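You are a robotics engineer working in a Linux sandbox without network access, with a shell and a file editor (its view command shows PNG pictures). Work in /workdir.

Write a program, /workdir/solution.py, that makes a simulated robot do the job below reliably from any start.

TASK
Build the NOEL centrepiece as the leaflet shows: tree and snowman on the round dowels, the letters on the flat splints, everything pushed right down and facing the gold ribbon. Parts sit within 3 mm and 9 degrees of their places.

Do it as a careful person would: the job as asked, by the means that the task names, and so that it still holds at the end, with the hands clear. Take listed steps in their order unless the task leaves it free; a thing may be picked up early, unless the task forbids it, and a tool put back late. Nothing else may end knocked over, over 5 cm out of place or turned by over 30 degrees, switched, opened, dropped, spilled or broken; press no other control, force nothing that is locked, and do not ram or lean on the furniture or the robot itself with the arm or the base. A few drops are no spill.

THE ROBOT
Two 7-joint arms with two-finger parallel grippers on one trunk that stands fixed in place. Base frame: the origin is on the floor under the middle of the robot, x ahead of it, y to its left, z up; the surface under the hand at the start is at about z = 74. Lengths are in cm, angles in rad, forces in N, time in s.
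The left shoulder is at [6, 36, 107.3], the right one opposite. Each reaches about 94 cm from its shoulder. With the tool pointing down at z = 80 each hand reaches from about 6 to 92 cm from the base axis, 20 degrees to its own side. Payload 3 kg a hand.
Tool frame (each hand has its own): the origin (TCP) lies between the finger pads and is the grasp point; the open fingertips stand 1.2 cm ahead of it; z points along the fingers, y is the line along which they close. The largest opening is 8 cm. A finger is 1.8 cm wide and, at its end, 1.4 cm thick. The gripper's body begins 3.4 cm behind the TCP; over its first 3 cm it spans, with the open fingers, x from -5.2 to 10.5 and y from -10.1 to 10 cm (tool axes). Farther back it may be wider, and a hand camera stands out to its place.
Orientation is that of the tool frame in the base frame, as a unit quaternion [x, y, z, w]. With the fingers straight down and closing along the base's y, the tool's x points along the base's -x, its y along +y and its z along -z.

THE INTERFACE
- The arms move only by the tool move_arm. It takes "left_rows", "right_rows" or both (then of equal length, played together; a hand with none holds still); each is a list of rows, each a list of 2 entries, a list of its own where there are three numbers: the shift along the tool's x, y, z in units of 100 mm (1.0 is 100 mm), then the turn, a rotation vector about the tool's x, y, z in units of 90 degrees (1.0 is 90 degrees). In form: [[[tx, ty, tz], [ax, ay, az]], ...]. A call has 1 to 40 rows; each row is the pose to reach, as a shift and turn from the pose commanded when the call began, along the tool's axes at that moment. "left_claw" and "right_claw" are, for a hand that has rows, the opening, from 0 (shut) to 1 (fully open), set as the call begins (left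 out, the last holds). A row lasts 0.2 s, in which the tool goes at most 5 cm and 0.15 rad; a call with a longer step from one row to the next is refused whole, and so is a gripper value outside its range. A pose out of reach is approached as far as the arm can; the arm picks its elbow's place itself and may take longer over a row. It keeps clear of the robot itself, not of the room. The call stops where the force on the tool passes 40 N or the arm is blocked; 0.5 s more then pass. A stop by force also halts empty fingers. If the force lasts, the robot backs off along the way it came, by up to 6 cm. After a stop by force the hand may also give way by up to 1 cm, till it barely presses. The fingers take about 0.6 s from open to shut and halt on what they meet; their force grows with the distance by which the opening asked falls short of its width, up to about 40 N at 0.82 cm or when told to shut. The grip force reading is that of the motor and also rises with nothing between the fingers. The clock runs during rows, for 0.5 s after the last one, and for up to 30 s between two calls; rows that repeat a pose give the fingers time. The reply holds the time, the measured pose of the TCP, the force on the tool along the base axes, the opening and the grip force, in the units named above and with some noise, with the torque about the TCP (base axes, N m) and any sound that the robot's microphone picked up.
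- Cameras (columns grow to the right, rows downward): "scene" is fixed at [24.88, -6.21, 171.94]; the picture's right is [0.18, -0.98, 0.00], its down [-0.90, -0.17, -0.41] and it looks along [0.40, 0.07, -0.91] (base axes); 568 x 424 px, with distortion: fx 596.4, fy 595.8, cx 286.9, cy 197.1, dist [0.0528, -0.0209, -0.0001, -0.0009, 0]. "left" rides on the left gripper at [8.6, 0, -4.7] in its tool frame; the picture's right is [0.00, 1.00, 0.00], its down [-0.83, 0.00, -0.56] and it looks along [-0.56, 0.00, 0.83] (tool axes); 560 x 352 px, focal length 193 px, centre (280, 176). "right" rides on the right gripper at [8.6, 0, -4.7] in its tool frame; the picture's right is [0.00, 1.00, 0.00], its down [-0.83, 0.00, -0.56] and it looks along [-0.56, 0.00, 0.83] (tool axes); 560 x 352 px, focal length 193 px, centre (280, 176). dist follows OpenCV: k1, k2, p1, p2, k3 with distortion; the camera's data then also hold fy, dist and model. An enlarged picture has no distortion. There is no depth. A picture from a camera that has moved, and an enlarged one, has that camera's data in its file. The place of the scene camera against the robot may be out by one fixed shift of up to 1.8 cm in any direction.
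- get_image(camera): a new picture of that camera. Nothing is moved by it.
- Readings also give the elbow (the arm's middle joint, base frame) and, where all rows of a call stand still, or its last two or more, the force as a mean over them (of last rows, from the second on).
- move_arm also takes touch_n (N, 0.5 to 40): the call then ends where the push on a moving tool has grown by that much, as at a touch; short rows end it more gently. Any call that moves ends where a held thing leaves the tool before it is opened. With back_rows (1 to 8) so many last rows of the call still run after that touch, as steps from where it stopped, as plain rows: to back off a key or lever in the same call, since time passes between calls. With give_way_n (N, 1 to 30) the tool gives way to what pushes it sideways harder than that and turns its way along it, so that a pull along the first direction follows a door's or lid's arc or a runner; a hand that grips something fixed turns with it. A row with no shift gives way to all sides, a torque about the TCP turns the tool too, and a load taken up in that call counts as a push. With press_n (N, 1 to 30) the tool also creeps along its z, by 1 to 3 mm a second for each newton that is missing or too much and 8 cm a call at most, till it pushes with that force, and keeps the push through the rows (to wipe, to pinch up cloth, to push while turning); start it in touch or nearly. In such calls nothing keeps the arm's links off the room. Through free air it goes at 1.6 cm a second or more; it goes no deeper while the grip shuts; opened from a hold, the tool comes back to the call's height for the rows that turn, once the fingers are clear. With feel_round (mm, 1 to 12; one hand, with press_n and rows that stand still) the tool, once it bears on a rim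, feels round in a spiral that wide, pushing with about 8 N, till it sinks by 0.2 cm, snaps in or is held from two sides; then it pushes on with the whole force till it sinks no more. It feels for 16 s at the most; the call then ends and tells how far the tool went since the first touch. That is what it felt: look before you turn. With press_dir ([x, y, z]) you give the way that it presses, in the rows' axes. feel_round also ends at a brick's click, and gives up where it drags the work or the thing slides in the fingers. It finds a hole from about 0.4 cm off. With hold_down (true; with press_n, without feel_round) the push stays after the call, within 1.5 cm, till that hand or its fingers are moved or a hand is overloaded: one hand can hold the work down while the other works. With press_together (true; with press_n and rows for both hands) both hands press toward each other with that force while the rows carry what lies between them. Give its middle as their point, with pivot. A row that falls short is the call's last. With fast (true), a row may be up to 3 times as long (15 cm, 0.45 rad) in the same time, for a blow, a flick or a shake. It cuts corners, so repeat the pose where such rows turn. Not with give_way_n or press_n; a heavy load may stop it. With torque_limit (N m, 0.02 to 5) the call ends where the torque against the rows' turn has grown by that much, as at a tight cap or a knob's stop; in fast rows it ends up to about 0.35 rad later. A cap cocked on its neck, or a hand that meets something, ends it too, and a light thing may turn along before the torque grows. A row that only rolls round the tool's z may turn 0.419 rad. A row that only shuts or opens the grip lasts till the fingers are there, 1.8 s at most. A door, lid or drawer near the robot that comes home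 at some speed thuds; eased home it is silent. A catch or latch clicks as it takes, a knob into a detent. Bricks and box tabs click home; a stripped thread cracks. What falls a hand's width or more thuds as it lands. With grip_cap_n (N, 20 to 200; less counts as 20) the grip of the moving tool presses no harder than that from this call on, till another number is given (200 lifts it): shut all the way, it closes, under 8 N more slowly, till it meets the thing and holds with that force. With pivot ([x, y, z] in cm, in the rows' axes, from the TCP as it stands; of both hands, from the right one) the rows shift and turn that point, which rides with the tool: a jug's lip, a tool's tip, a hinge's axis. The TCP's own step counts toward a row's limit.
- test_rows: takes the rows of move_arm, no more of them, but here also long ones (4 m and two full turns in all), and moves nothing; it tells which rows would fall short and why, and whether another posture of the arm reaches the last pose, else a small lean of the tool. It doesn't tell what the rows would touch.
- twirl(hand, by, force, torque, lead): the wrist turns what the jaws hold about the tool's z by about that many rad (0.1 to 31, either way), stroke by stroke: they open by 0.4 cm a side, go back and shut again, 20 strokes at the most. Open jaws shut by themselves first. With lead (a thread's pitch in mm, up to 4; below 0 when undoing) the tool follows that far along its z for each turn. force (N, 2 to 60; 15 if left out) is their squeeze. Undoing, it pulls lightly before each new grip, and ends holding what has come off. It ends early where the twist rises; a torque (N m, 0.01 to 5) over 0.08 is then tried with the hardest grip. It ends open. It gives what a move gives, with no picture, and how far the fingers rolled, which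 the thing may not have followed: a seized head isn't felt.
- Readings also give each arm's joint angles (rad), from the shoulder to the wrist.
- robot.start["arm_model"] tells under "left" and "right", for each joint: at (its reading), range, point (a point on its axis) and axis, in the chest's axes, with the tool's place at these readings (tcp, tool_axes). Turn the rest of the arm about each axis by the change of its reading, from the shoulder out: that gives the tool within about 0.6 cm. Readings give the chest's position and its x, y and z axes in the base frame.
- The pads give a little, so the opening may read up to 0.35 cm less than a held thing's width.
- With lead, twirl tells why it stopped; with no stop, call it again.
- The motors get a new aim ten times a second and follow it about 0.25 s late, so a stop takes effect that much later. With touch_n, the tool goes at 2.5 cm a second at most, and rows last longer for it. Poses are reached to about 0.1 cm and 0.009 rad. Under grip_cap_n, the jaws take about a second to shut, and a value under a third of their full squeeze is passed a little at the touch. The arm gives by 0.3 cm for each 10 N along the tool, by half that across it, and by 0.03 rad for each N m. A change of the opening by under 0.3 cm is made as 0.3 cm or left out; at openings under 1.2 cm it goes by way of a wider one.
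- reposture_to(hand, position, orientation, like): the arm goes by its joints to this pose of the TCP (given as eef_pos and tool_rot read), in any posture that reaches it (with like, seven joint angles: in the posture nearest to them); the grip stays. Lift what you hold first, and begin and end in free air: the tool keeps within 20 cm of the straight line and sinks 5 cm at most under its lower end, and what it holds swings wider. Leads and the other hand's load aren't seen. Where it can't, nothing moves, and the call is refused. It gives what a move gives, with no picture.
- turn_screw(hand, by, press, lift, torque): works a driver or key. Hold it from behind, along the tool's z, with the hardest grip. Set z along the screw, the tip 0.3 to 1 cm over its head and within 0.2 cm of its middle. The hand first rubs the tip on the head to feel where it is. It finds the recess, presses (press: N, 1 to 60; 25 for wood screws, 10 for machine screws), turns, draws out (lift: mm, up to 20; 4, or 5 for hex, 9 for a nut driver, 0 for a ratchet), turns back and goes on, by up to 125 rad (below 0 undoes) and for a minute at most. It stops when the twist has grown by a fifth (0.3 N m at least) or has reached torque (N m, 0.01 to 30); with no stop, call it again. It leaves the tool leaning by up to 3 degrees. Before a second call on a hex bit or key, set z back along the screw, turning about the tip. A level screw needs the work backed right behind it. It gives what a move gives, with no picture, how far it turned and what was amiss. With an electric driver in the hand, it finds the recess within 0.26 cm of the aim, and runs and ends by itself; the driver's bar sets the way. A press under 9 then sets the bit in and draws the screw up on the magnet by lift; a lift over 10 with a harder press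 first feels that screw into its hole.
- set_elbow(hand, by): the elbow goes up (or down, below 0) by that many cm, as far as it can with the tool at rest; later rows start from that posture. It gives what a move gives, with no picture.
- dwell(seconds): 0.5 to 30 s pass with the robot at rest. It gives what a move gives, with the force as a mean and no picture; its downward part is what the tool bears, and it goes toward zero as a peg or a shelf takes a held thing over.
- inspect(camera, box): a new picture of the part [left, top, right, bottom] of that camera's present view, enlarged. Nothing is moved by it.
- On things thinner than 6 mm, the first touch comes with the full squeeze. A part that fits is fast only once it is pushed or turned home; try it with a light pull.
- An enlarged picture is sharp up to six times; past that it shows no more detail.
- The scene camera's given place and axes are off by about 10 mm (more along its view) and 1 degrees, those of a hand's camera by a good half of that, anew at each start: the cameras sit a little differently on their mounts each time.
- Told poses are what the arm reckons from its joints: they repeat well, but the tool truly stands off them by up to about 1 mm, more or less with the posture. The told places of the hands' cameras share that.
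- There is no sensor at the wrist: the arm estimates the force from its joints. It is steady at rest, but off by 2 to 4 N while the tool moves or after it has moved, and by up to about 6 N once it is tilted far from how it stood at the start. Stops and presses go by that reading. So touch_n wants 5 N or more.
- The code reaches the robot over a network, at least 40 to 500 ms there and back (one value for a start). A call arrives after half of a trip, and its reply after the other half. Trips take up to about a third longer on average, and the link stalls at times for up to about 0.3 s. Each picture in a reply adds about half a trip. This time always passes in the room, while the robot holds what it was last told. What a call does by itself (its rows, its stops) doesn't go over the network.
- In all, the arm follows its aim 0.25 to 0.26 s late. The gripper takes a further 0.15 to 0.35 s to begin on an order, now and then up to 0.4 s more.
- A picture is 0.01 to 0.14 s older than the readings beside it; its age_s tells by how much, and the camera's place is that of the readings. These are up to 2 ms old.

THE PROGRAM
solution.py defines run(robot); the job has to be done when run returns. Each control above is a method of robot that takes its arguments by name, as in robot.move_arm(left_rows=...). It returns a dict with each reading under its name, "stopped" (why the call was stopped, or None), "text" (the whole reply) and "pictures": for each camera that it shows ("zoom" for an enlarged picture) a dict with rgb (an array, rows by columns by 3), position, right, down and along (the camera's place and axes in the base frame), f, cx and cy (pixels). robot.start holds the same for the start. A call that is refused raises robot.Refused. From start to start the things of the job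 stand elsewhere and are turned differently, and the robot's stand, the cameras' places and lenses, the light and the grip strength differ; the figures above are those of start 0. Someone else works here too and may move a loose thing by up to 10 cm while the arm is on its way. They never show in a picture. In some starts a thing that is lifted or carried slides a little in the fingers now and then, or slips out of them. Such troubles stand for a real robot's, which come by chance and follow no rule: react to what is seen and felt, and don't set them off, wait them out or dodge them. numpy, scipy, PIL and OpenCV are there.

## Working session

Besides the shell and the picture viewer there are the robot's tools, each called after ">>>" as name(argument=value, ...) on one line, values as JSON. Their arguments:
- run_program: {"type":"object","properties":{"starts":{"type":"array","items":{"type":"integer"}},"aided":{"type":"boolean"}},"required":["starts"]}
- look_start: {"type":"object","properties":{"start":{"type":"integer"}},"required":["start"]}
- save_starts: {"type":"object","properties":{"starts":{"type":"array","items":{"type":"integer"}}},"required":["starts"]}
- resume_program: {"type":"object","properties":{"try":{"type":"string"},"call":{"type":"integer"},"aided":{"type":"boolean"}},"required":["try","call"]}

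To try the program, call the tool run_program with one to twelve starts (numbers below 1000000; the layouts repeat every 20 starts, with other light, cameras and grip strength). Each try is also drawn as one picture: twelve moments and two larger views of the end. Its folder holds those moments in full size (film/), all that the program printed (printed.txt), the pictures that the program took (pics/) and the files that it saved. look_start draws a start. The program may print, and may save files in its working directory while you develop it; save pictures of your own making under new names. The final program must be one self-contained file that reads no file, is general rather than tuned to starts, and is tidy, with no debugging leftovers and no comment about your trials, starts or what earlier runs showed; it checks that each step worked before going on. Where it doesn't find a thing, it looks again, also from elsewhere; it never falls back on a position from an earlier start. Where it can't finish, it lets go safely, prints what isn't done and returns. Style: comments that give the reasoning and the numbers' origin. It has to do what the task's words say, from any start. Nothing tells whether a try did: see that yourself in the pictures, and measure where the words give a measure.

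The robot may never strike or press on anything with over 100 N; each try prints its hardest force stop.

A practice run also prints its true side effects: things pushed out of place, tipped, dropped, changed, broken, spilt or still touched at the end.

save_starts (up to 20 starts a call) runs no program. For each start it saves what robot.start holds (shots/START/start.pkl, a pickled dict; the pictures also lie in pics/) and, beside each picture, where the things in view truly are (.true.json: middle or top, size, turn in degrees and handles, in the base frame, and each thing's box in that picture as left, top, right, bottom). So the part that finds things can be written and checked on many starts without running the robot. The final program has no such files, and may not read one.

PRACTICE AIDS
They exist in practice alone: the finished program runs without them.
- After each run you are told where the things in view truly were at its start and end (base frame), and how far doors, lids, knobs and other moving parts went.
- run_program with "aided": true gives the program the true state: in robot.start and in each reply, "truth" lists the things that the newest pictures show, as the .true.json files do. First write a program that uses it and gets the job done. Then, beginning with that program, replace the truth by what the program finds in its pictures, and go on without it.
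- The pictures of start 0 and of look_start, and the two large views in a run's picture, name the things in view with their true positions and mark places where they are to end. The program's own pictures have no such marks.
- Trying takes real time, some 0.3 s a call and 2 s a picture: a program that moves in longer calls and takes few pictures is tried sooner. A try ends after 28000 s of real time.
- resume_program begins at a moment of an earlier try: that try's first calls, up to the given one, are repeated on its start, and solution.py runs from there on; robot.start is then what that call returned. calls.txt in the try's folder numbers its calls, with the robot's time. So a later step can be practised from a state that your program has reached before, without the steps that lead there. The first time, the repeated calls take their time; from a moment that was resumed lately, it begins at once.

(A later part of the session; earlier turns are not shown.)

```bash
cd /workdir; wc -l dev/src/*.py dev/hook_*.py; cat dev/build.sh
```

```text
    84 dev/src/a_head.py
   137 dev/src/b_shape.py
    70 dev/src/b_yparts.py
   183 dev/src/c_view.py
    89 dev/src/c_wsearch.py
   123 dev/src/c_xplinth.py
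   163 dev/src/d_arm.py
    61 dev/src/d_hand.py
   227 dev/src/e_bench.py
    81 dev/src/f_plan.py
   373 dev/src/g_job.py
    23 dev/hook_ball.py
    33 dev/hook_foam.py
    37 dev/hook_let.py
   101 dev/hook_log.py
    47 dev/hook_survey.py
    10 dev/hook_t.py
  1842 total
#!/bin/bash
# build.sh [hook.py ...]: concatenates the sources (and dev hooks) into solution.py
cd /workdir/dev
python3 - "$@" <<'PY'
import sys,glob
parts=[open(f).read().strip('\n') for f in sorted(glob.glob('src/*.py'))+sys.argv[1:]]
open('/workdir/solution.py','w').write('\n\n\n'.join(parts)+'\n')
PY
python3 -m py_compile /workdir/solution.py
```

```bash
cd /workdir/dev/src; cat a_head.py b_shape.py b_yparts.py
```

```text
"""Builds the NOEL centrepiece in the leaflet's order."""
import itertools
from collections import namedtuple

import cv2
import numpy as np
from scipy import linalg, ndimage
from scipy.optimize import least_squares
from scipy.spatial import ConvexHull, KDTree
from scipy.spatial.transform import Rotation

# ---------------------------------------------------------------- geometry
# Lengths are in cm. A pose is a 4 x 4 matrix.

EX, EY, EZ = np.eye(3)


def unit(v):
    return np.asarray(v, float) / max(np.linalg.norm(v), 1e-12)


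def turn(rotvec):
    return Rotation.from_rotvec(np.asarray(rotvec, float)).as_matrix()


def rotvec_of(matrix):
    return Rotation.from_matrix(matrix[:3, :3]).as_rotvec()


def pose(place=(0, 0, 0), axes=None):
    result = np.eye(4)
    result[:3, 3] = place
    if axes is not None:
        result[:3, :3] = axes
    return result


def squared(p):
    """The pose with its axes made square again, after rounding or many products."""
    return pose(p[:3, 3], turn(rotvec_of(p)))


def inverse(p):
    return pose(-p[:3, :3].T @ p[:3, 3], p[:3, :3].T)


def apply(p, points):
    return np.asarray(points, float) @ p[:3, :3].T + p[:3, 3]


def shifted(p, shift):
    return pose(p[:3, 3] + np.asarray(shift, float), p[:3, :3])


def at_height(p, z):
    return shifted(p, EZ * (z - p[2, 3]))


def wrap(angle):
    return (angle + np.pi) % (2 * np.pi) - np.pi


def swing(a, b):
    """The shortest turn, as a rotation vector, that takes direction a to direction b."""
    axis = np.cross(a, b)
    if np.linalg.norm(axis) < 1e-9:
        axis = np.cross(a, EX if abs(a[0]) < 0.9 else EY) * 1e-9
    return unit(axis) * np.arctan2(np.linalg.norm(axis), np.dot(a, b))


def tilt_of(p):
    """How far a part's own z leans from upright."""
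    return np.arccos(np.clip(p[2, 2], -1, 1))


def yaw_of(p):
    """A part's turn about the vertical, once its lean is taken out."""
    upright = turn(swing(p[:3, 2], EZ)) @ p[:3, :3]
    return np.arctan2(upright[1, 0], upright[0, 0])


def gap(a, b):
    """The distance and the angle between two poses."""
    return np.linalg.norm(a[:3, 3] - b[:3, 3]), np.linalg.norm(rotvec_of(a[:3, :3] @ b[:3, :3].T))
# ---------------------------------------------------------------- shapes

# Each paint is a box in log(red / green), log(blue / green) and brightness (the plinth's top is 1).
PAINTS = {
    "red": ((0.6, -0.5, 0.08), (9, 0.6, 9)),
    "green": ((-9, -9, 0.08), (-0.4, -0.2, 9)),
    "gold": ((0.0, -9, 0.12), (0.6, -0.5, 9)),
    "orange": ((0.35, -9, 0.3), (1.2, -0.2, 9)),
    "wood": ((0.05, -0.9, 0.12), (0.5, -0.15, 9)),
    "cream": ((0.0, -0.4, 0.4), (0.2, -0.08, 9)),
    "white": ((-0.12, -0.2, 0.35), (0.14, 0.12, 9)),
    "black": ((-0.12, -0.2, 0), (0.25, 0.12, 0.36)),
    "dark": ((-9, -9, 0), (9, 9, 0.55)),
}
PAINT_BOXES = np.array(list(PAINTS.values()), np.float32)


def box(low, high):
    return np.array(list(itertools.product(*zip(low, high))), float)


def lathe(profile, facets=32):
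    """Corner points of a solid turned about z, from its (radius, height) pairs."""
    angles = np.arange(facets) * 2 * np.pi / facets
    return np.array([(r * np.cos(a), r * np.sin(a), z) for r, z in profile for a in angles])


def prism(outline, thickness):
    """Corner points of a plate that faces -x, from its outline as a reader sees it (right, up)."""
    return np.array([(x, -u, z) for u, z in outline for x in (-thickness / 2, thickness / 2)])


class Convex:
    def __init__(self, corners):
        self.hull = ConvexHull(corners)
        self.corners = self.hull.points[self.hull.vertices]
        planes = np.unique(self.hull.equations.round(5), axis=0)
        self.normals, self.offsets = planes[:, :3], planes[:, 3]
        self.middle = self.corners.mean(0)
        self.radius = np.linalg.norm(corners - self.middle, axis=1).max()

    def distance(self, points):
        """How far points lie outside, below 0 for those inside; a little short round corners."""
        return (points @ self.normals.T + self.offsets).max(-1)

    def hides(self, eye, points):
        """Which points have this piece between themselves and the eye."""
        rays = points - eye
        hidden = np.sum(np.cross(rays, self.middle - eye) ** 2, 1) < self.radius ** 2 * np.sum(rays ** 2, 1)
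        if hidden.any():
            slope = rays[hidden] @ self.normals.T + 1e-12
            crossing = -(self.normals @ eye + self.offsets) / slope
            enter = np.where(slope < 0, crossing, 0).max(1, initial=0)
            hidden[hidden] = enter < np.where(slope > 0, crossing, 1).min(1, initial=1)
        return hidden

    def edges(self, spacing):
        """Rows of (point, tangent, one face's normal, the other's, length) along the edges."""
        hull, rows = self.hull, []
        for face, corner in np.argwhere(hull.neighbors > np.arange(len(hull.neighbors))[:, None]):
            first, second = hull.equations[[face, hull.neighbors[face, corner]], :3]
            if first @ second < 0.99999:
                a, b = hull.points[np.delete(hull.simplices[face], corner)]
                length = np.linalg.norm(b - a)
                count = max(round(length / spacing), 1)
                rows += [(*(a + s * (b - a)), *((b - a) / length), *first, *second, length / count)
                         for s in (np.arange(count) + 0.5) / count]
        return np.array(rows)

    def skin(self, spacing):
        """Points all over the surface."""
        points = [self.corners]
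        for a, b, c in self.hull.points[self.hull.simplices]:
            count = int(np.ceil(max(np.linalg.norm([b - a, c - a, c - b], axis=1)) / spacing * 1.5))
            steps = np.array([(i, j) for i in range(count + 1) for j in range(count + 1 - i)]) / count
            points.append(a + steps @ (b - a, c - a))
        points = np.vstack(points)
        return points[np.unique(np.round(points / spacing * 1.3), axis=0, return_index=True)[1]]


class Shape:
    """A union of painted convex pieces, with sample points on the edges that a camera can see.
    Marks are painted circles on it: (paint, middle, normal, radius)."""

    def __init__(self, pieces, marks=(), spacing=0.2):
        self.paint, self.marks = pieces[0][0], marks
        self.pieces = [Convex(corners) for _, corners in pieces]
        self.corners = np.vstack([piece.corners for piece in self.pieces])
        self.middle = (self.corners.min(0) + self.corners.max(0)) / 2
        self.radius = np.linalg.norm(self.corners - self.middle, axis=1).max()
        self.skin = np.vstack([piece.skin(2 * spacing) for piece in self.pieces])
        self.core = np.vstack([(piece.corners + piece.middle) / 2 for piece in self.pieces])
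        rows, paints = [], []
        for (paint, _), piece in zip(pieces, self.pieces):
            edges = piece.edges(spacing)
            # An edge that lies on an earlier piece is there already, or is none. Nor is there
            # one where a later piece carries on from either face.
            for other in self.pieces[:len(rows)]:
                edges = edges[other.distance(edges[:, :3]) > 1e-3]
            for other in self.pieces[len(rows) + 1:]:
                for a, b in ((6, 9), (9, 6)):
                    probe = edges[:, :3] + 0.02 * edges[:, a:a + 3] - 0.005 * edges[:, b:b + 3]
                    edges = edges[other.distance(probe) > 0]
            rows.append(np.c_[edges, edges[:, 6:9] + edges[:, 9:12], np.zeros(len(edges))])
            paints += [paint] * len(edges)
        for paint, middle, normal, radius in marks:
            for out in lathe([(1, 0)], 12) @ turn(swing(EZ, normal)).T:
                rows.append([[*(middle + radius * out), *np.cross(normal, out), *normal, *normal, 0.2, *out, 1]])
                paints.append(paint)
        rows = np.vstack(rows)
        self.points, self.tangents, self.first, self.second = np.split(rows[:, :12], 4, 1)
        self.lengths, self.outward, self.marked = rows[:, 12], rows[:, 13:16], rows[:, 16] > 0
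        self.paints = np.array([list(PAINTS).index(paint) for paint in paints])
        self.sharp = np.sum(self.first * self.second, 1) < np.cos(0.6)
        # Sight is tested just off the surface; a hole's rim lies under its chamfer.
        self.lifted = self.points + np.where(self.marked[:, None], 0.2, 0.015) * (self.first + self.second) / 2

    def distance(self, points):
        return np.min([piece.distance(points) for piece in self.pieces], 0)

    def holds(self, points):
        """Whether any of the points lies well inside: a quarter of the way to a piece's middle."""
        return any(piece.distance(points).min() < piece.distance(piece.middle) / 4 for piece in self.pieces)

    def hides(self, eye, points):
        return np.any([piece.hides(eye, points) for piece in self.pieces], 0)

    def visible(self, eye):
        """The samples that show as edges from the eye, and which of them are creases, not outline."""
        rays = eye - self.points
        rays /= np.linalg.norm(rays, axis=1)[:, None]
        first, second = np.sum(rays * self.first, 1), np.sum(rays * self.second, 1)
        crease = (first > 0.1) & (second > 0.1) & self.sharp
        shown = np.where(self.marked, first > 0.4, crease | (first * second < 0))
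        index = np.flatnonzero(shown & (np.abs(np.sum(rays * self.tangents, 1)) < 0.93))
        index = index[~self.hides(eye, self.lifted[index])]
        return index, crease[index]
# ---------------------------------------------------------------- the kit
# Sizes are as measured in close pictures of the kit. A part's frame lies in the middle of its foot, on
# its hole or slot, z up; in its place its axes are the plinth's, so its front faces -x.


def bar(left, right, low, high):
    return [(left, low), (right, low), (right, high), (left, high)]


def letter_shape(outlines):
    return Shape([("red", prism(outline, 2.0)) for outline in outlines])


def letter_o():
    corner = [(1.15 + 1.4 * np.cos(a), 1.7 + 1.4 * np.sin(a)) for a in np.radians((0, 30, 60, 90))]
    quarters = list(itertools.product((-1, 1), repeat=2))
    sides = [[(s * u, 3.1 + t * v) for u, v in [*corner, (1.05, 3.1)] for t in (-1, 1)] for s in (-1, 1)]
    ends = [bar(-1.15, 1.15, 0, 1.5), bar(-1.15, 1.15, 4.7, 6.2)]
    fillets = [[(s * u, 3.1 + t * v) for u, v in ((1.05, 1.6), (0.6, 1.6), (1.05, 1.15))] for s, t in quarters]
    return letter_shape(sides + ends + fillets)


def tier_shape(radius, top):
    return Shape([("green", lathe([(radius, 0), (radius, 0.72), (top, 1.93)]))],
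                 [("dark", EZ * 1.83, EZ, 0.32), ("dark", EZ * 0.1, -EZ, 0.32)])


def star_shape():
    tips = [((1.9, 0.85)[k % 2] * np.sin(k * np.pi / 5), 2.6 + (1.9, 0.85)[k % 2] * np.cos(k * np.pi / 5))
            for k in range(10)]
    points = [prism([(0, 2.6), tips[k - 1], tips[k], tips[k + 1]], 1.0) for k in range(0, 10, 2)]
    foot = [lathe([(1.0, 0), (1.0, 0.18), (0.7, 0.35)], 24), lathe([(0.55, 0.2), (0.55, 1.5), (0.3, 2.0)], 24)]
    return Shape([("gold", piece) for piece in points + foot])


def ball_shape(radius, height, beads, extras=()):
    """A ball with its middle at a height, cut flat at both ends and bored through; beads are
    (paint, bearing, elevation, radius)."""
    angles = np.linspace(-1, 1, 11) * np.arcsin(height / radius)
    marks = [("dark", EZ * (height + s * (height - 0.04)), s * EZ, 0.38) for s in (1, -1)]
    for paint, bearing, elevation, size in beads:
        out = turn(EZ * bearing) @ (-np.cos(elevation), 0, np.sin(elevation))
        marks.append((paint, EZ * height + out * (radius + 0.03), out, size))
    return Shape([("white", lathe([(radius * np.cos(a), height + radius * np.sin(a)) for a in angles], 24)), *extras],
                 marks)


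DOWEL = Shape([("wood", lathe([(0.135, 0), (0.3, 0.35), (0.3, 10.55), (0.135, 10.9)], 16))])
SPLINT = Shape([("wood", np.vstack([box((-0.15, -0.4, 0.25), (0.15, 0.4, 2.95)),
                                    box((-0.063, -0.24, 0), (0.063, 0.24, 3.2))]))], spacing=0.1)
TIERS = [tier_shape(*radii) for radii in ((2.8, 1.7), (2.3, 1.2), (1.8, 0.7), (1.3, 0.6))]
STAR = star_shape()
BODY = ball_shape(2.5, 2.25, [("red", 0, elevation, 0.2) for elevation in (0.45, 0.09, -0.25)])
HEAD = ball_shape(1.95, 1.75, [("black", bearing, 0.29, 0.17) for bearing in (-0.38, 0.38)],
                  [("orange", lathe([(0.27, 1.8), (0.05, 2.92)], 12) @ turn(EY * -np.pi / 2).T + EZ * 1.75)])
HAT = Shape([("black", lathe([(1.7, 0), (1.7, 0.24)])), ("red", lathe([(1.11, 0.24), (1.11, 0.73)])),
             ("black", lathe([(1.1, 0.73), (1.11, 2.1)]))])
# The N's slot is under its left leg, the others' in their middles.
LETTER_N = letter_shape([bar(-0.75, 0.75, 0, 6.2), bar(2.85, 4.35, 0, 6.2),
                         [(-0.75, 6.2), (0.75, 6.2), (4.35, 0), (2.85, 0)]])
LETTER_O = letter_o()
LETTER_E = letter_shape([bar(-2.25, -0.65, 0, 6.2), bar(-0.65, 2.25, 0, 1.5), bar(-0.65, 1.75, 2.4, 3.8),
                         bar(-0.65, 2.25, 4.7, 6.2)])
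LETTER_L = letter_shape([bar(-2.2, -0.6, 0, 6.2), bar(-0.6, 2.2, 0, 1.5)])

DOWEL_RACK = Shape([("wood", box((-1.3, -3.3, 0), (1.3, 3.3, 2.4)))])
SPLINT_RACK = Shape([("wood", box((-1.3, -5.2, 0), (1.3, 5.2, 1.4)))])
# The leaflet leans back on its props; its frame lies under the middle of its lower edge.
LEAFLET = Shape([("cream", np.array([(x, y, z) for x, z in ((0, 0.4), (15.3, 26.9), (19.3, 0), (0.7, 0))
                                     for y in (-21, 21)]))], spacing=0.8)
```

```bash
cd /workdir/dev/src; cat c_view.py c_wsearch.py c_xplinth.py
```

```text
# ---------------------------------------------------------------- pictures


class View:
    """A hand camera's picture with the camera's pose."""

    def __init__(self, data, arm):
        told = pose(data["position"], np.array([data["right"], data["down"], data["along"]]).T)
        self.tool = squared(told @ inverse(MOUNT))
        self.camera = self.tool @ arm.mount
        self.f, self.middle = data["f"], np.array([data["cx"], data["cy"]])
        self.rgb = data["rgb"]
        self.height, self.width = self.rgb.shape[:2]
        self.opening, self.load, self.gains = arm.width, arm.load, arm.gains
        self.blurs, self.maps = {}, {}

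    def project(self, points):
        seen = (np.asarray(points) - self.camera[:3, 3]) @ self.camera[:3, :3]
        return self.f * seen[..., :2] / np.maximum(seen[..., 2:], 0.5) + self.middle

    def scale(self, points):
        """Pixels per cm at points."""
        return self.f / np.maximum((points - self.camera[:3, 3]) @ self.camera[:3, 2], 0.5)

    def inside(self, pixels, border=1):
        return ((pixels >= border) & (pixels <= (self.width - 1 - border, self.height - 1 - border))).all(-1)

    def colours(self, blur):
        """The picture with the plinth's white as (1, 1, 1), blurred by about that many pixels."""
        level = max(round(2 * np.log2(blur)), -1)
        if level not in self.blurs:
            self.blurs[level] = cv2.GaussianBlur(self.rgb * self.gains.astype(np.float32), (0, 0), 2 ** (level / 2))
        return self.blurs[level]

    def paint_maps(self, paint, tolerance):
        """Where the paint shows, and where its edges run for each of eight directions of their
        normals, smeared by the tolerance in pixels."""
        size = 2 * int(np.ceil(tolerance)) + 1
        if (paint, size) not in self.maps:
            colours = self.colours(1)
            painted = likeness(colours, list(PAINTS).index(paint))
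            dx, dy = (cv2.Sobel(colours, -1, *order, scale=0.25) for order in ((1, 0), (0, 1)))
            xx, xy, yy = (dx * dx).sum(2), (dx * dy).sum(2), (dy * dy).sum(2)
            contrast = np.sqrt(xx + yy) / (colours.max(2) + 0.15)
            strength = contrast / (contrast + 0.06) * (contrast > 0.025) * cv2.dilate(painted, np.ones((5, 5)))
            direction = np.arctan2(2 * xy, xx - yy)  # twice the normal's angle
            edges = [strength * np.maximum(np.cos(direction - k * np.pi / 4), 0) ** 2 for k in range(8)]
            edges = [cv2.blur(cv2.dilate(np.uint8(255 * edge), np.ones((size - 2,) * 2)), (size,) * 2) for edge in edges]
            self.maps[paint, size] = np.uint8(255 * painted), np.array(edges)
        return self.maps[paint, size]

    def nearest(self, points):
        """Row and column indexes of the pixels that show the points."""
        pixels = (self.project(points) + 0.5).astype(np.int32)
        return np.clip(pixels[..., 1], 0, self.height - 1), np.clip(pixels[..., 0], 0, self.width - 1)


def sample(image, pixels):
    """Bilinear lookup of an array of pixel places."""
    flat = np.asarray(pixels, np.float32).reshape(-1, 2)
    padded = np.pad(flat, ((0, -len(flat) % 1024), (0, 0))).reshape(-1, 1024, 2)
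    values = cv2.remap(image, padded, None, cv2.INTER_LINEAR, borderMode=cv2.BORDER_REPLICATE)
    return values.reshape(-1, *image.shape[2:])[:len(flat)].reshape(*pixels.shape[:-1], *image.shape[2:])


def stitch(quarters):
    """One picture from four. Each has its own exposure, so they are evened out at the seams."""
    def beside(left, right):
        ratio = np.median((right[:, 0].sum(1) + 1) / (left[:, -1].sum(1) + 1)) ** 0.5
        return np.hstack([left * ratio, right / ratio]).astype(np.float32)

    upper, lower = (beside(*pair).swapaxes(0, 1) for pair in np.float32(quarters).reshape(2, 2, *quarters[0].shape))
    return np.ascontiguousarray(beside(upper, lower).swapaxes(0, 1))


def likeness(colours, paints):
    """From 0 to 1, how well colours fit paints (indexes into PAINTS)."""
    logs = np.log(colours + 0.03)
    traits = np.stack([logs[..., 0] - logs[..., 1], logs[..., 2] - logs[..., 1], colours.max(-1)], -1)
    margin = np.minimum(traits - PAINT_BOXES[paints, 0], PAINT_BOXES[paints, 1] - traits)
    return np.clip(1 + margin / np.float32((0.15, 0.15, 0.1)), 0, 1).prod(-1)


# ---------------------------------------------------------------- fitting a shape to pictures


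def outline(shape, placed, view, others=()):
    """The edge samples of a shape that a view shows: their indexes, which are creases, their
    places, pixels and outward normals in the picture. Others are (shape, pose) pairs that may hide it."""
    eye = view.camera[:3, 3]
    index, crease = shape.visible(apply(np.linalg.inv(placed), eye))
    points = apply(placed, shape.points[index])
    pixels = view.project(points)
    keep = view.inside(pixels, 4)
    middle = apply(placed, shape.middle) - eye
    for other, where in others:
        apart = np.linalg.norm(np.cross(unit(middle), apply(where, other.middle) - eye))
        if apart < shape.radius + other.radius:
            back = inverse(where)
            keep &= ~other.hides(apply(back, eye), apply(back @ placed, shape.lifted[index]))
    index, crease, points, pixels = index[keep], crease[keep], points[keep], pixels[keep]
    along = view.project(points + 0.01 * shape.tangents[index] @ placed[:3, :3].T) - pixels
    normals = along[:, ::-1] * (1, -1) / np.maximum(np.linalg.norm(along, axis=1), 1e-9)[:, None]
    out = view.project(points + 0.01 * shape.outward[index] @ placed[:3, :3].T) - pixels
    return index, crease, points, pixels, normals * np.where(np.sum(out * normals, 1) < 0, -1, 1)[:, None]


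def find_edges(view, pixels, normals, paints, crease, reach):
    """For each sample, the offset in pixels to the best edge within reach (pixels) along its
    normal that has the sample's paint on its inner side, and how sure that edge is (0 to 1)."""
    step = max(reach / 8, 0.75)
    count = max(int(np.ceil(reach / step)), 3)
    lines = pixels[:, None] + normals[:, None] * step * np.arange(-count - 4, count + 5)[:, None]
    image, aside = view.colours(0.8 * step), (normals[:, ::-1] * (1, -1))[:, None] * 1.5 * step
    colours = sample(image, np.stack([lines - aside, lines, lines + aside])).mean(0)
    fits = likeness(colours, paints[:, None])
    slope = np.linalg.norm(colours[:, 4:-2] - colours[:, 2:-4], axis=2)
    before, peak, after = slope[:, :-2], slope[:, 1:-1], slope[:, 2:]
    inner, outer = np.maximum(fits[:, :-8], fits[:, 2:-6]), fits[:, 8:]
    contrast = peak / (colours[:, 4:-4].max(2) + 0.15)
    sure = np.clip((contrast - 0.012) / 0.04, 0, 1) * inner * ((peak >= before) & (peak > after))
    sure *= np.where(crease[:, None], outer, 1)
    places = np.arange(-count, count + 1)
    merit = sure * np.minimum(contrast, 0.3) ** 0.5 * np.where(crease[:, None], 1, 1 - 0.6 * outer)
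    best = np.argmax(merit * np.exp(-(places / count) ** 2), 1)
    before, peak, after, sure = (a[np.arange(len(best)), best] for a in (before, peak, after, sure))
    fraction = np.clip(0.5 * (after - before) / np.maximum(2 * peak - before - after, 1e-6), -0.5, 0.5)
    return (places[best] + fraction) * step, sure


def squashed(view, factor):
    """Foam in the grip shows scaled along the closing line: that map of space."""
    return view.tool @ np.diag([1, factor, 1, 1]) @ inverse(view.tool)


def fit(shape, guess, views, others=(), reaches=(0.4, 0.25, 0.12, 0.08), spread=(1, 1, 1, 0.5, 0.5, 0.5),
        axes=np.eye(3), pivot=None, squash=(1, 1e-4), slack=0.06):
    """Moves a shape from a guessed pose until its edges lie on those in the views, searching
    within each of the reaches (cm) in turn. The guess is trusted to the spread: shifts of the pivot
    along, and turns about, the axes. Squash is the guess and spread of a held part's scaling.
    Each view may be out of place by the slack, as the arm's error changes with its posture.
    Returns the pose, the share of the edges that were found (0 to 1), and their length in cm."""
    pivot = shape.middle if pivot is None else pivot
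    spread = np.r_[spread, squash[1], [slack] * 3 * len(views)]
    basis = linalg.block_diag(axes, axes, np.eye(len(spread) - 6)) * spread
    total, placed = np.zeros(len(spread)), guess  # the total is in spreads
    for reach in (*reaches, None):
        rows, misses, weights, found, seen = [], [], [], 0, 0
        centre, changes = apply(placed, pivot), basis @ total
        for view, column in zip(views, itertools.count(7, 3)):
            warp = pose(changes[column:column + 3]) @ squashed(view, squash[0] + changes[6])
            index, crease, points, pixels, normals = outline(shape, warp @ placed, view, [*others, *in_the_way(view, shape)])
            if len(index) < 4:
                continue
            scale = view.scale(points)
            offsets, sure = find_edges(view, pixels, normals, shape.paints[index], crease,
                                       (reach or 0.08) * np.median(scale))
            # The direction in space in which a sample has to move to cross its edge fastest.
            across = np.c_[normals, -np.sum(normals * (pixels - view.middle), 1) / view.f] @ view.camera[:3, :3].T
            pulled, closing, plain = across @ warp[:3, :3], view.tool[:3, 1], apply(placed, shape.points[index])
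            rows.append(np.zeros((len(index), len(spread))))
            rows[-1][:, :6] = np.c_[pulled, np.cross(plain - centre, pulled)]
            rows[-1][:, 6] = (across @ closing) * ((plain - view.tool[:3, 3]) @ closing)
            rows[-1][:, column:column + 3] = across
            misses.append(offsets / scale)
            lengths = shape.lengths[index] * np.where(crease, 0.5, 1)
            # An edge is good to 0.2 mm and half a pixel; each cm of it counts as one measurement.
            noise = np.hypot(0.02, 0.5 / scale)
            weights.append(np.c_[sure * lengths / noise ** 2, np.hypot(1.5 * noise, 0.3 * (reach or 0))])
            found += np.sum(sure * lengths * np.exp(-(misses[-1] / noise / 2.2) ** 2))
            seen += lengths.sum()
        if not rows:
            return guess, 0, 0
        if reach is None:
            return squared(placed), found / seen, seen
        rows, misses, (weights, widths) = np.vstack(rows) @ basis, np.concatenate(misses), np.vstack(weights).T
        step = np.zeros(len(spread))
        for widening in (3, 2, 1.3, 1, 1):
            robust = weights / (1 + ((misses - rows @ step) / (widening * widths)) ** 2) ** 2
            step = np.linalg.solve(rows.T * robust @ rows + np.eye(len(step)), rows.T * robust @ misses - total)
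        total += step
        change = basis @ step
        placed = pose(centre + change[:3], turn(change[3:6])) @ pose(-centre) @ placed
# ---------------------------------------------------------------- searching for a shape


def best_views(views, point, count=5):
    """The views that show a point largest."""
    return sorted((v for v in views if v.inside(v.project(point), 15) and v.scale(point) < v.f / 6),
                  key=lambda v: -v.scale(point))[:count]


def turns_about_z(axes, count, span=2 * np.pi):
    return [turn(EZ * span * k / count) @ axes for k in range(count)]


def painted_cells(paint, cells, views, cell):
    """Those ground cells near which most views agree that something of this paint stands."""
    standing = np.zeros(len(cells), bool)
    for height in (0.3, 1.0, 2.0):
        points, votes, seeing = cells + EZ * height, 0, 0
        for view in views:
            sees = view.inside(view.project(points))
            votes = votes + sees * view.paint_maps(paint, 2.5)[0][view.nearest(points)] / 255
            seeing = seeing + sees
        standing |= (votes > 0.55 * seeing) & (votes > 1.2)
    near = KDTree(cells[standing]).query(cells, distance_upper_bound=5 * cell)[0] if standing.any() else np.inf
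    return cells[np.isfinite(near) & np.ones(len(cells), bool)]


def search(shape, stances, cells, views, count=6, tile=6.0, tolerance=2.5):
    """The poses, among the stances (axes) set down on the cells, whose outlines lie best on
    edges of the shape's paint. Within a tile the outline is taken to be the same."""
    found = []
    tiles = np.unique(cells[:, :2] // tile, axis=0, return_inverse=True)[1].ravel()
    for group in (cells[tiles == k] for k in np.unique(tiles)):
        centre = group.mean(0)
        chosen = best_views(views, centre + EZ)
        for axes in stances if len(chosen) > 1 else ():
            middle = axes @ shape.middle
            placed = pose(centre - (*middle[:2], (shape.corners @ axes[2]).min()), axes)
            body = apply(placed, 0.8 * shape.skin[::max(len(shape.skin) // 12, 1)] + 0.2 * shape.middle)
            scores = []
            for view in chosen:
                index, _, points, _, normals = outline(shape, placed, view)
                keep = np.flatnonzero(shape.paints[index] == list(PAINTS).index(shape.paint))
                if len(keep) > 10:
                    keep = keep[np.linspace(0, len(keep) - 1, 48).astype(int)]
                    painted, edges = view.paint_maps(shape.paint, tolerance)
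                    directions = np.round(np.arctan2(normals[keep, 1], normals[keep, 0]) * 8 / np.pi).astype(int) % 8
                    shifts = (group - centre)[:, None]
                    scores.append(edges[(directions, *view.nearest(points[keep] + shifts))].mean(1)
                                  * (0.3 + painted[view.nearest(body + shifts)].mean(1) / 255))
            if len(scores) > 1:
                score = np.sum(scores, 0) / (len(scores) + 0.3)
                found.append((score.max(), shifted(placed, group[score.argmax()] - centre)))
    kept = []
    for _, placed in sorted(found, key=lambda entry: -entry[0]):
        if all(np.linalg.norm(apply(placed, shape.middle) - apply(other, shape.middle)) > 0.8
               or gap(placed, other)[1] > 0.7 for other in kept):
            kept.append(placed)
            if len(kept) == count:
                break
    return kept


def turn_ball(shape, placed, views, others=()):
    """A ball's outline says nothing of its turn: this is the turn that puts its bore, beads and
    nose on spots of their paints."""
    ball = shape.pieces[0].middle
    spots = [(paint, middle, 0.35) for paint, middle, *_ in shape.marks]
    spots += [("orange", piece.middle, -0.2) for piece in shape.pieces[1:]]
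    heights = np.linspace(1, -1, 300)
    ups = np.c_[np.sqrt(1 - heights ** 2) * np.cos(2.4 * np.arange(300)),
                np.sqrt(1 - heights ** 2) * np.sin(2.4 * np.arange(300)), heights]  # an even spiral
    choices = np.array([turn(swing(EZ, up)) for up in ups])[:, None] @ np.array(turns_about_z(np.eye(3), 48))
    choices = choices.reshape(-1, 3, 3)
    centre, score = apply(placed, ball), 0.3 * (choices[:, 2, 2] > 0.999)  # most often it stands
    for view in views:
        scale, eye = view.scale(centre), view.camera[:3, 3]
        fine, coarse = view.colours(0.05 * scale), view.colours(0.4 * scale)
        contrast = np.clip(np.linalg.norm(fine - coarse, axis=2) / (coarse.max(2) + 0.1) / 0.3 - 0.2, 0, 1)
        contrast *= fine.min(2) < coarse.min(2)
        for paint, middle, facing in spots:
            shown = cv2.GaussianBlur(likeness(fine, list(PAINTS).index(paint)) * contrast, (0, 0), 0.15 * scale)
            arms = choices @ (middle - ball)
            sees = arms @ unit(eye - centre) > facing * np.linalg.norm(middle - ball)
            for other, where in others:
                if other.hides(apply(inverse(where), eye), apply(inverse(where), centre[None]))[0]:
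                    sees &= False
            score = score + sees * (np.minimum(2 * shown[view.nearest(centre + arms)], 1) - 0.15)
    return pose(centre, choices[score.argmax()]) @ pose(-ball)
# ---------------------------------------------------------------- the plinth and the cameras' mounts

# The plinth's frame lies in the middle of its top, x away from the gold ribbon, y to the left.
PLINTH_SIZE = (12.4, 25.6, 2.8)
PLINTH_TOP = 77.7  # a first guess: the table's 74, the board's 0.9 and the plinth's 2.8
HOLES = np.array([[2.5, 7.19, 0], [2.5, -7.19, 0],
                  [-3.69, 10.65, 0], [-3.69, 2.56, 0], [-3.69, -3.45, 0], [-3.69, -9.09, 0]])
BORES = HOLES - (0, 0, 0.12)  # a hole turns dark under its chamfer
BOARD_TOP, TABLE_TOP = -2.8, -3.7
PLINTH = Shape([("white", box((-6.2, -12.8, BOARD_TOP), (6.2, 12.8, 0)))], spacing=0.5)
# The board, with the brackets that hold the plinth's corners.
BOARD = Shape([("dark", box((-12, -38, TABLE_TOP - 3), (18, 38, BOARD_TOP)))]
              + [("wood", box((4.0 * s, 10.2 * t, BOARD_TOP), (7.2 * s, 13.8 * t, BOARD_TOP + 0.95)))
                 for s in (-1, 1) for t in (-1, 1)], spacing=1)


def guess_plinth(views):
    """The bright rectangle of the plinth's size that has darker ground on all four sides."""
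    cell, best = 0.4, (0, None)
    steps = np.arange(-45, 45, cell)
    grid = np.stack([*np.meshgrid(steps, steps, indexing="ij"), np.zeros((len(steps),) * 2)], -1)
    nx, ny, band = round(PLINTH_SIZE[0] / cell), round(PLINTH_SIZE[1] / cell), 4
    logs = [np.log(v.rgb.min(2).astype(np.float32) + 10) for v in views]
    for yaw in np.radians(np.arange(-88, 90, 4)):
        frame = pose((52, 0, PLINTH_TOP), turn(EZ * yaw))
        score = 0
        for view, image in zip(views, logs):
            pixels = view.project(apply(frame, grid))
            flat = sample(image, pixels)
            across, along = cv2.blur(flat, (ny - band, band)), cv2.blur(flat, (band, nx - band))
            # The strips outside lie 4 cm out, past the plinth's own white flanks.
            sides = [np.roll(strips, s * (n // 2 - band), axis) - np.roll(strips, s * (n // 2 + 2 * band), axis)
                     for strips, n, axis in ((across, nx, 0), (along, ny, 1)) for s in (1, -1)]
            even = np.sqrt(np.maximum(cv2.blur(flat ** 2, (ny - band, nx - band))
                                      - cv2.blur(flat, (ny - band, nx - band)) ** 2, 0))
            score = score + np.maximum(np.min(sides, 0) + 0.5 * np.mean(sides, 0) - 3 * even, 0) * view.inside(pixels)
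        i, j = np.unravel_index(np.argmax(score), score.shape)
        if score[i, j] > best[0]:
            best = score[i, j], pose(apply(frame, grid[i, j]), frame[:3, :3])
    return best[1]


def dark_spots(view, plinth):
    """The middles of the small dark spots on bright ground."""
    grey = view.rgb.astype(np.float32).mean(2)
    scale = view.scale(plinth[:3, 3])
    size = int(1.3 * scale) | 1
    ground = cv2.morphologyEx(cv2.GaussianBlur(grey, (0, 0), 1), cv2.MORPH_CLOSE, np.ones((size, size), np.uint8))
    ratio = grey / np.maximum(ground, 1)
    labels, _ = ndimage.label(ratio < 0.62)
    weight = np.clip((0.72 - ratio) / 0.2, 0, 1)
    spots = []
    for index, box in enumerate(ndimage.find_objects(labels), 1):
        wide = tuple(slice(max(s.start - 2, 0), s.stop + 2) for s in box)
        spot = labels[wide] == index
        if 0.04 < spot.sum() / scale ** 2 < 1.2:
            row, column = ndimage.center_of_mass(weight[wide] * ndimage.binary_dilation(spot, iterations=2))
            spots.append((column + wide[1].start, row + wide[0].start))
    return np.array(spots).reshape(-1, 2)


def hole_near(view, mouth):
    """The point, level with a hole's supposed mouth, where the view shows a hole within 4 mm of it; or None."""
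    bore, eye = mouth + BORES[0] - HOLES[0], view.camera[:3, 3]
    for spot in dark_spots(view, pose(mouth)):
        ray = view.camera[:3, :3] @ (*(spot - view.middle) / view.f, 1)
        off = eye + ray * (bore - eye)[2] / ray[2] - bore
        if np.linalg.norm(off) < 0.4:
            return mouth + off
    return None


def match_holes(view, plinth):
    """The pixels of the plinth's holes (NaN where none is seen) and how well they fit: the dark
    spots that match the pattern best when it is slid by up to 4 cm, turned and scaled a little."""
    spots, scale = dark_spots(view, plinth) @ (1, 1j), view.scale(plinth[:3, 3])
    expected = view.project(apply(plinth, BORES)) @ (1, 1j)
    near = [spots[abs(spots - e) < 4 * scale] for e in expected]
    best = 3.0, np.full(len(BORES), complex(np.nan, np.nan))
    for i, j in itertools.combinations(range(len(BORES)), 2):
        for a, b in itertools.product(near[i], near[j]):
            factor = (b - a) / (expected[j] - expected[i])
            if abs(factor - 1) < 0.2:
                distance = abs((a + factor * (expected - expected[i]))[:, None] - spots) / scale
                fit = np.clip(1 - (distance.min(1) / 0.8) ** 2, 0, 1)
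                if fit.sum() > best[0]:
                    best = fit.sum(), np.where(fit > 0, spots[distance.argmin(1)], complex(np.nan, np.nan))
    return np.c_[best[1].real, best[1].imag], best[0]


def calibrate(views, pixels, plinth):
    """The camera's true mount and the plinth's pose that best explain the holes in all views.
    Returns them with the typical miss in cm."""
    def unpack(x):
        return MOUNT @ pose(x[:3], turn(x[3:6])), pose(plinth[:3, 3] + x[6:9], turn(x[9:]) @ plinth[:3, :3])

    def misses(x):
        mount, frame = unpack(x)
        found = []
        for view, seen in zip(views, pixels):
            view.camera = view.tool @ mount
            found.append((view.project(apply(frame, BORES)) - seen) / view.scale(frame[:3, 3]))
        found = np.concatenate(found).ravel()
        return found[np.isfinite(found)]

    def residuals(x):
        # Spreads: 0.2 mm for a hole; the mount's stated error of 6 mm and 0.6 degrees; a level top.
        frame = unpack(x)[1]
        return np.r_[misses(x) / 0.02, x[:3] / (0.5, 0.5, 1.0), x[3:6] / 0.012, frame[:2, 2] / 0.003]

    x = least_squares(residuals, np.zeros(12), x_scale=[1, 1, 1, 0.05, 0.05, 0.05] * 2).x
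    x = least_squares(residuals, x, loss="soft_l1", x_scale=[1, 1, 1, 0.05, 0.05, 0.05] * 2).x
    return (*unpack(x), np.percentile(np.abs(misses(x)), 75))


def white_gains(views, plinth):
    """The factors that turn the plinth's top into (1, 1, 1), whatever the light and the camera."""
    points = apply(plinth, [(x, y, 0) for x in np.linspace(-2.5, 5, 6) for y in (-11, -9.5, -5, -3, -1, 1, 3, 5, 9.5, 11)])
    colours = np.vstack([sample(np.float32(view.rgb), view.project(points))[view.inside(view.project(points))]
                         for view in views])
    unclipped = colours[colours.max(1) < 250]
    colours = unclipped if len(unclipped) > 20 else colours
    return 1 / (np.median(colours / colours.mean(1)[:, None], 0) * np.median(colours.mean(1)))
```

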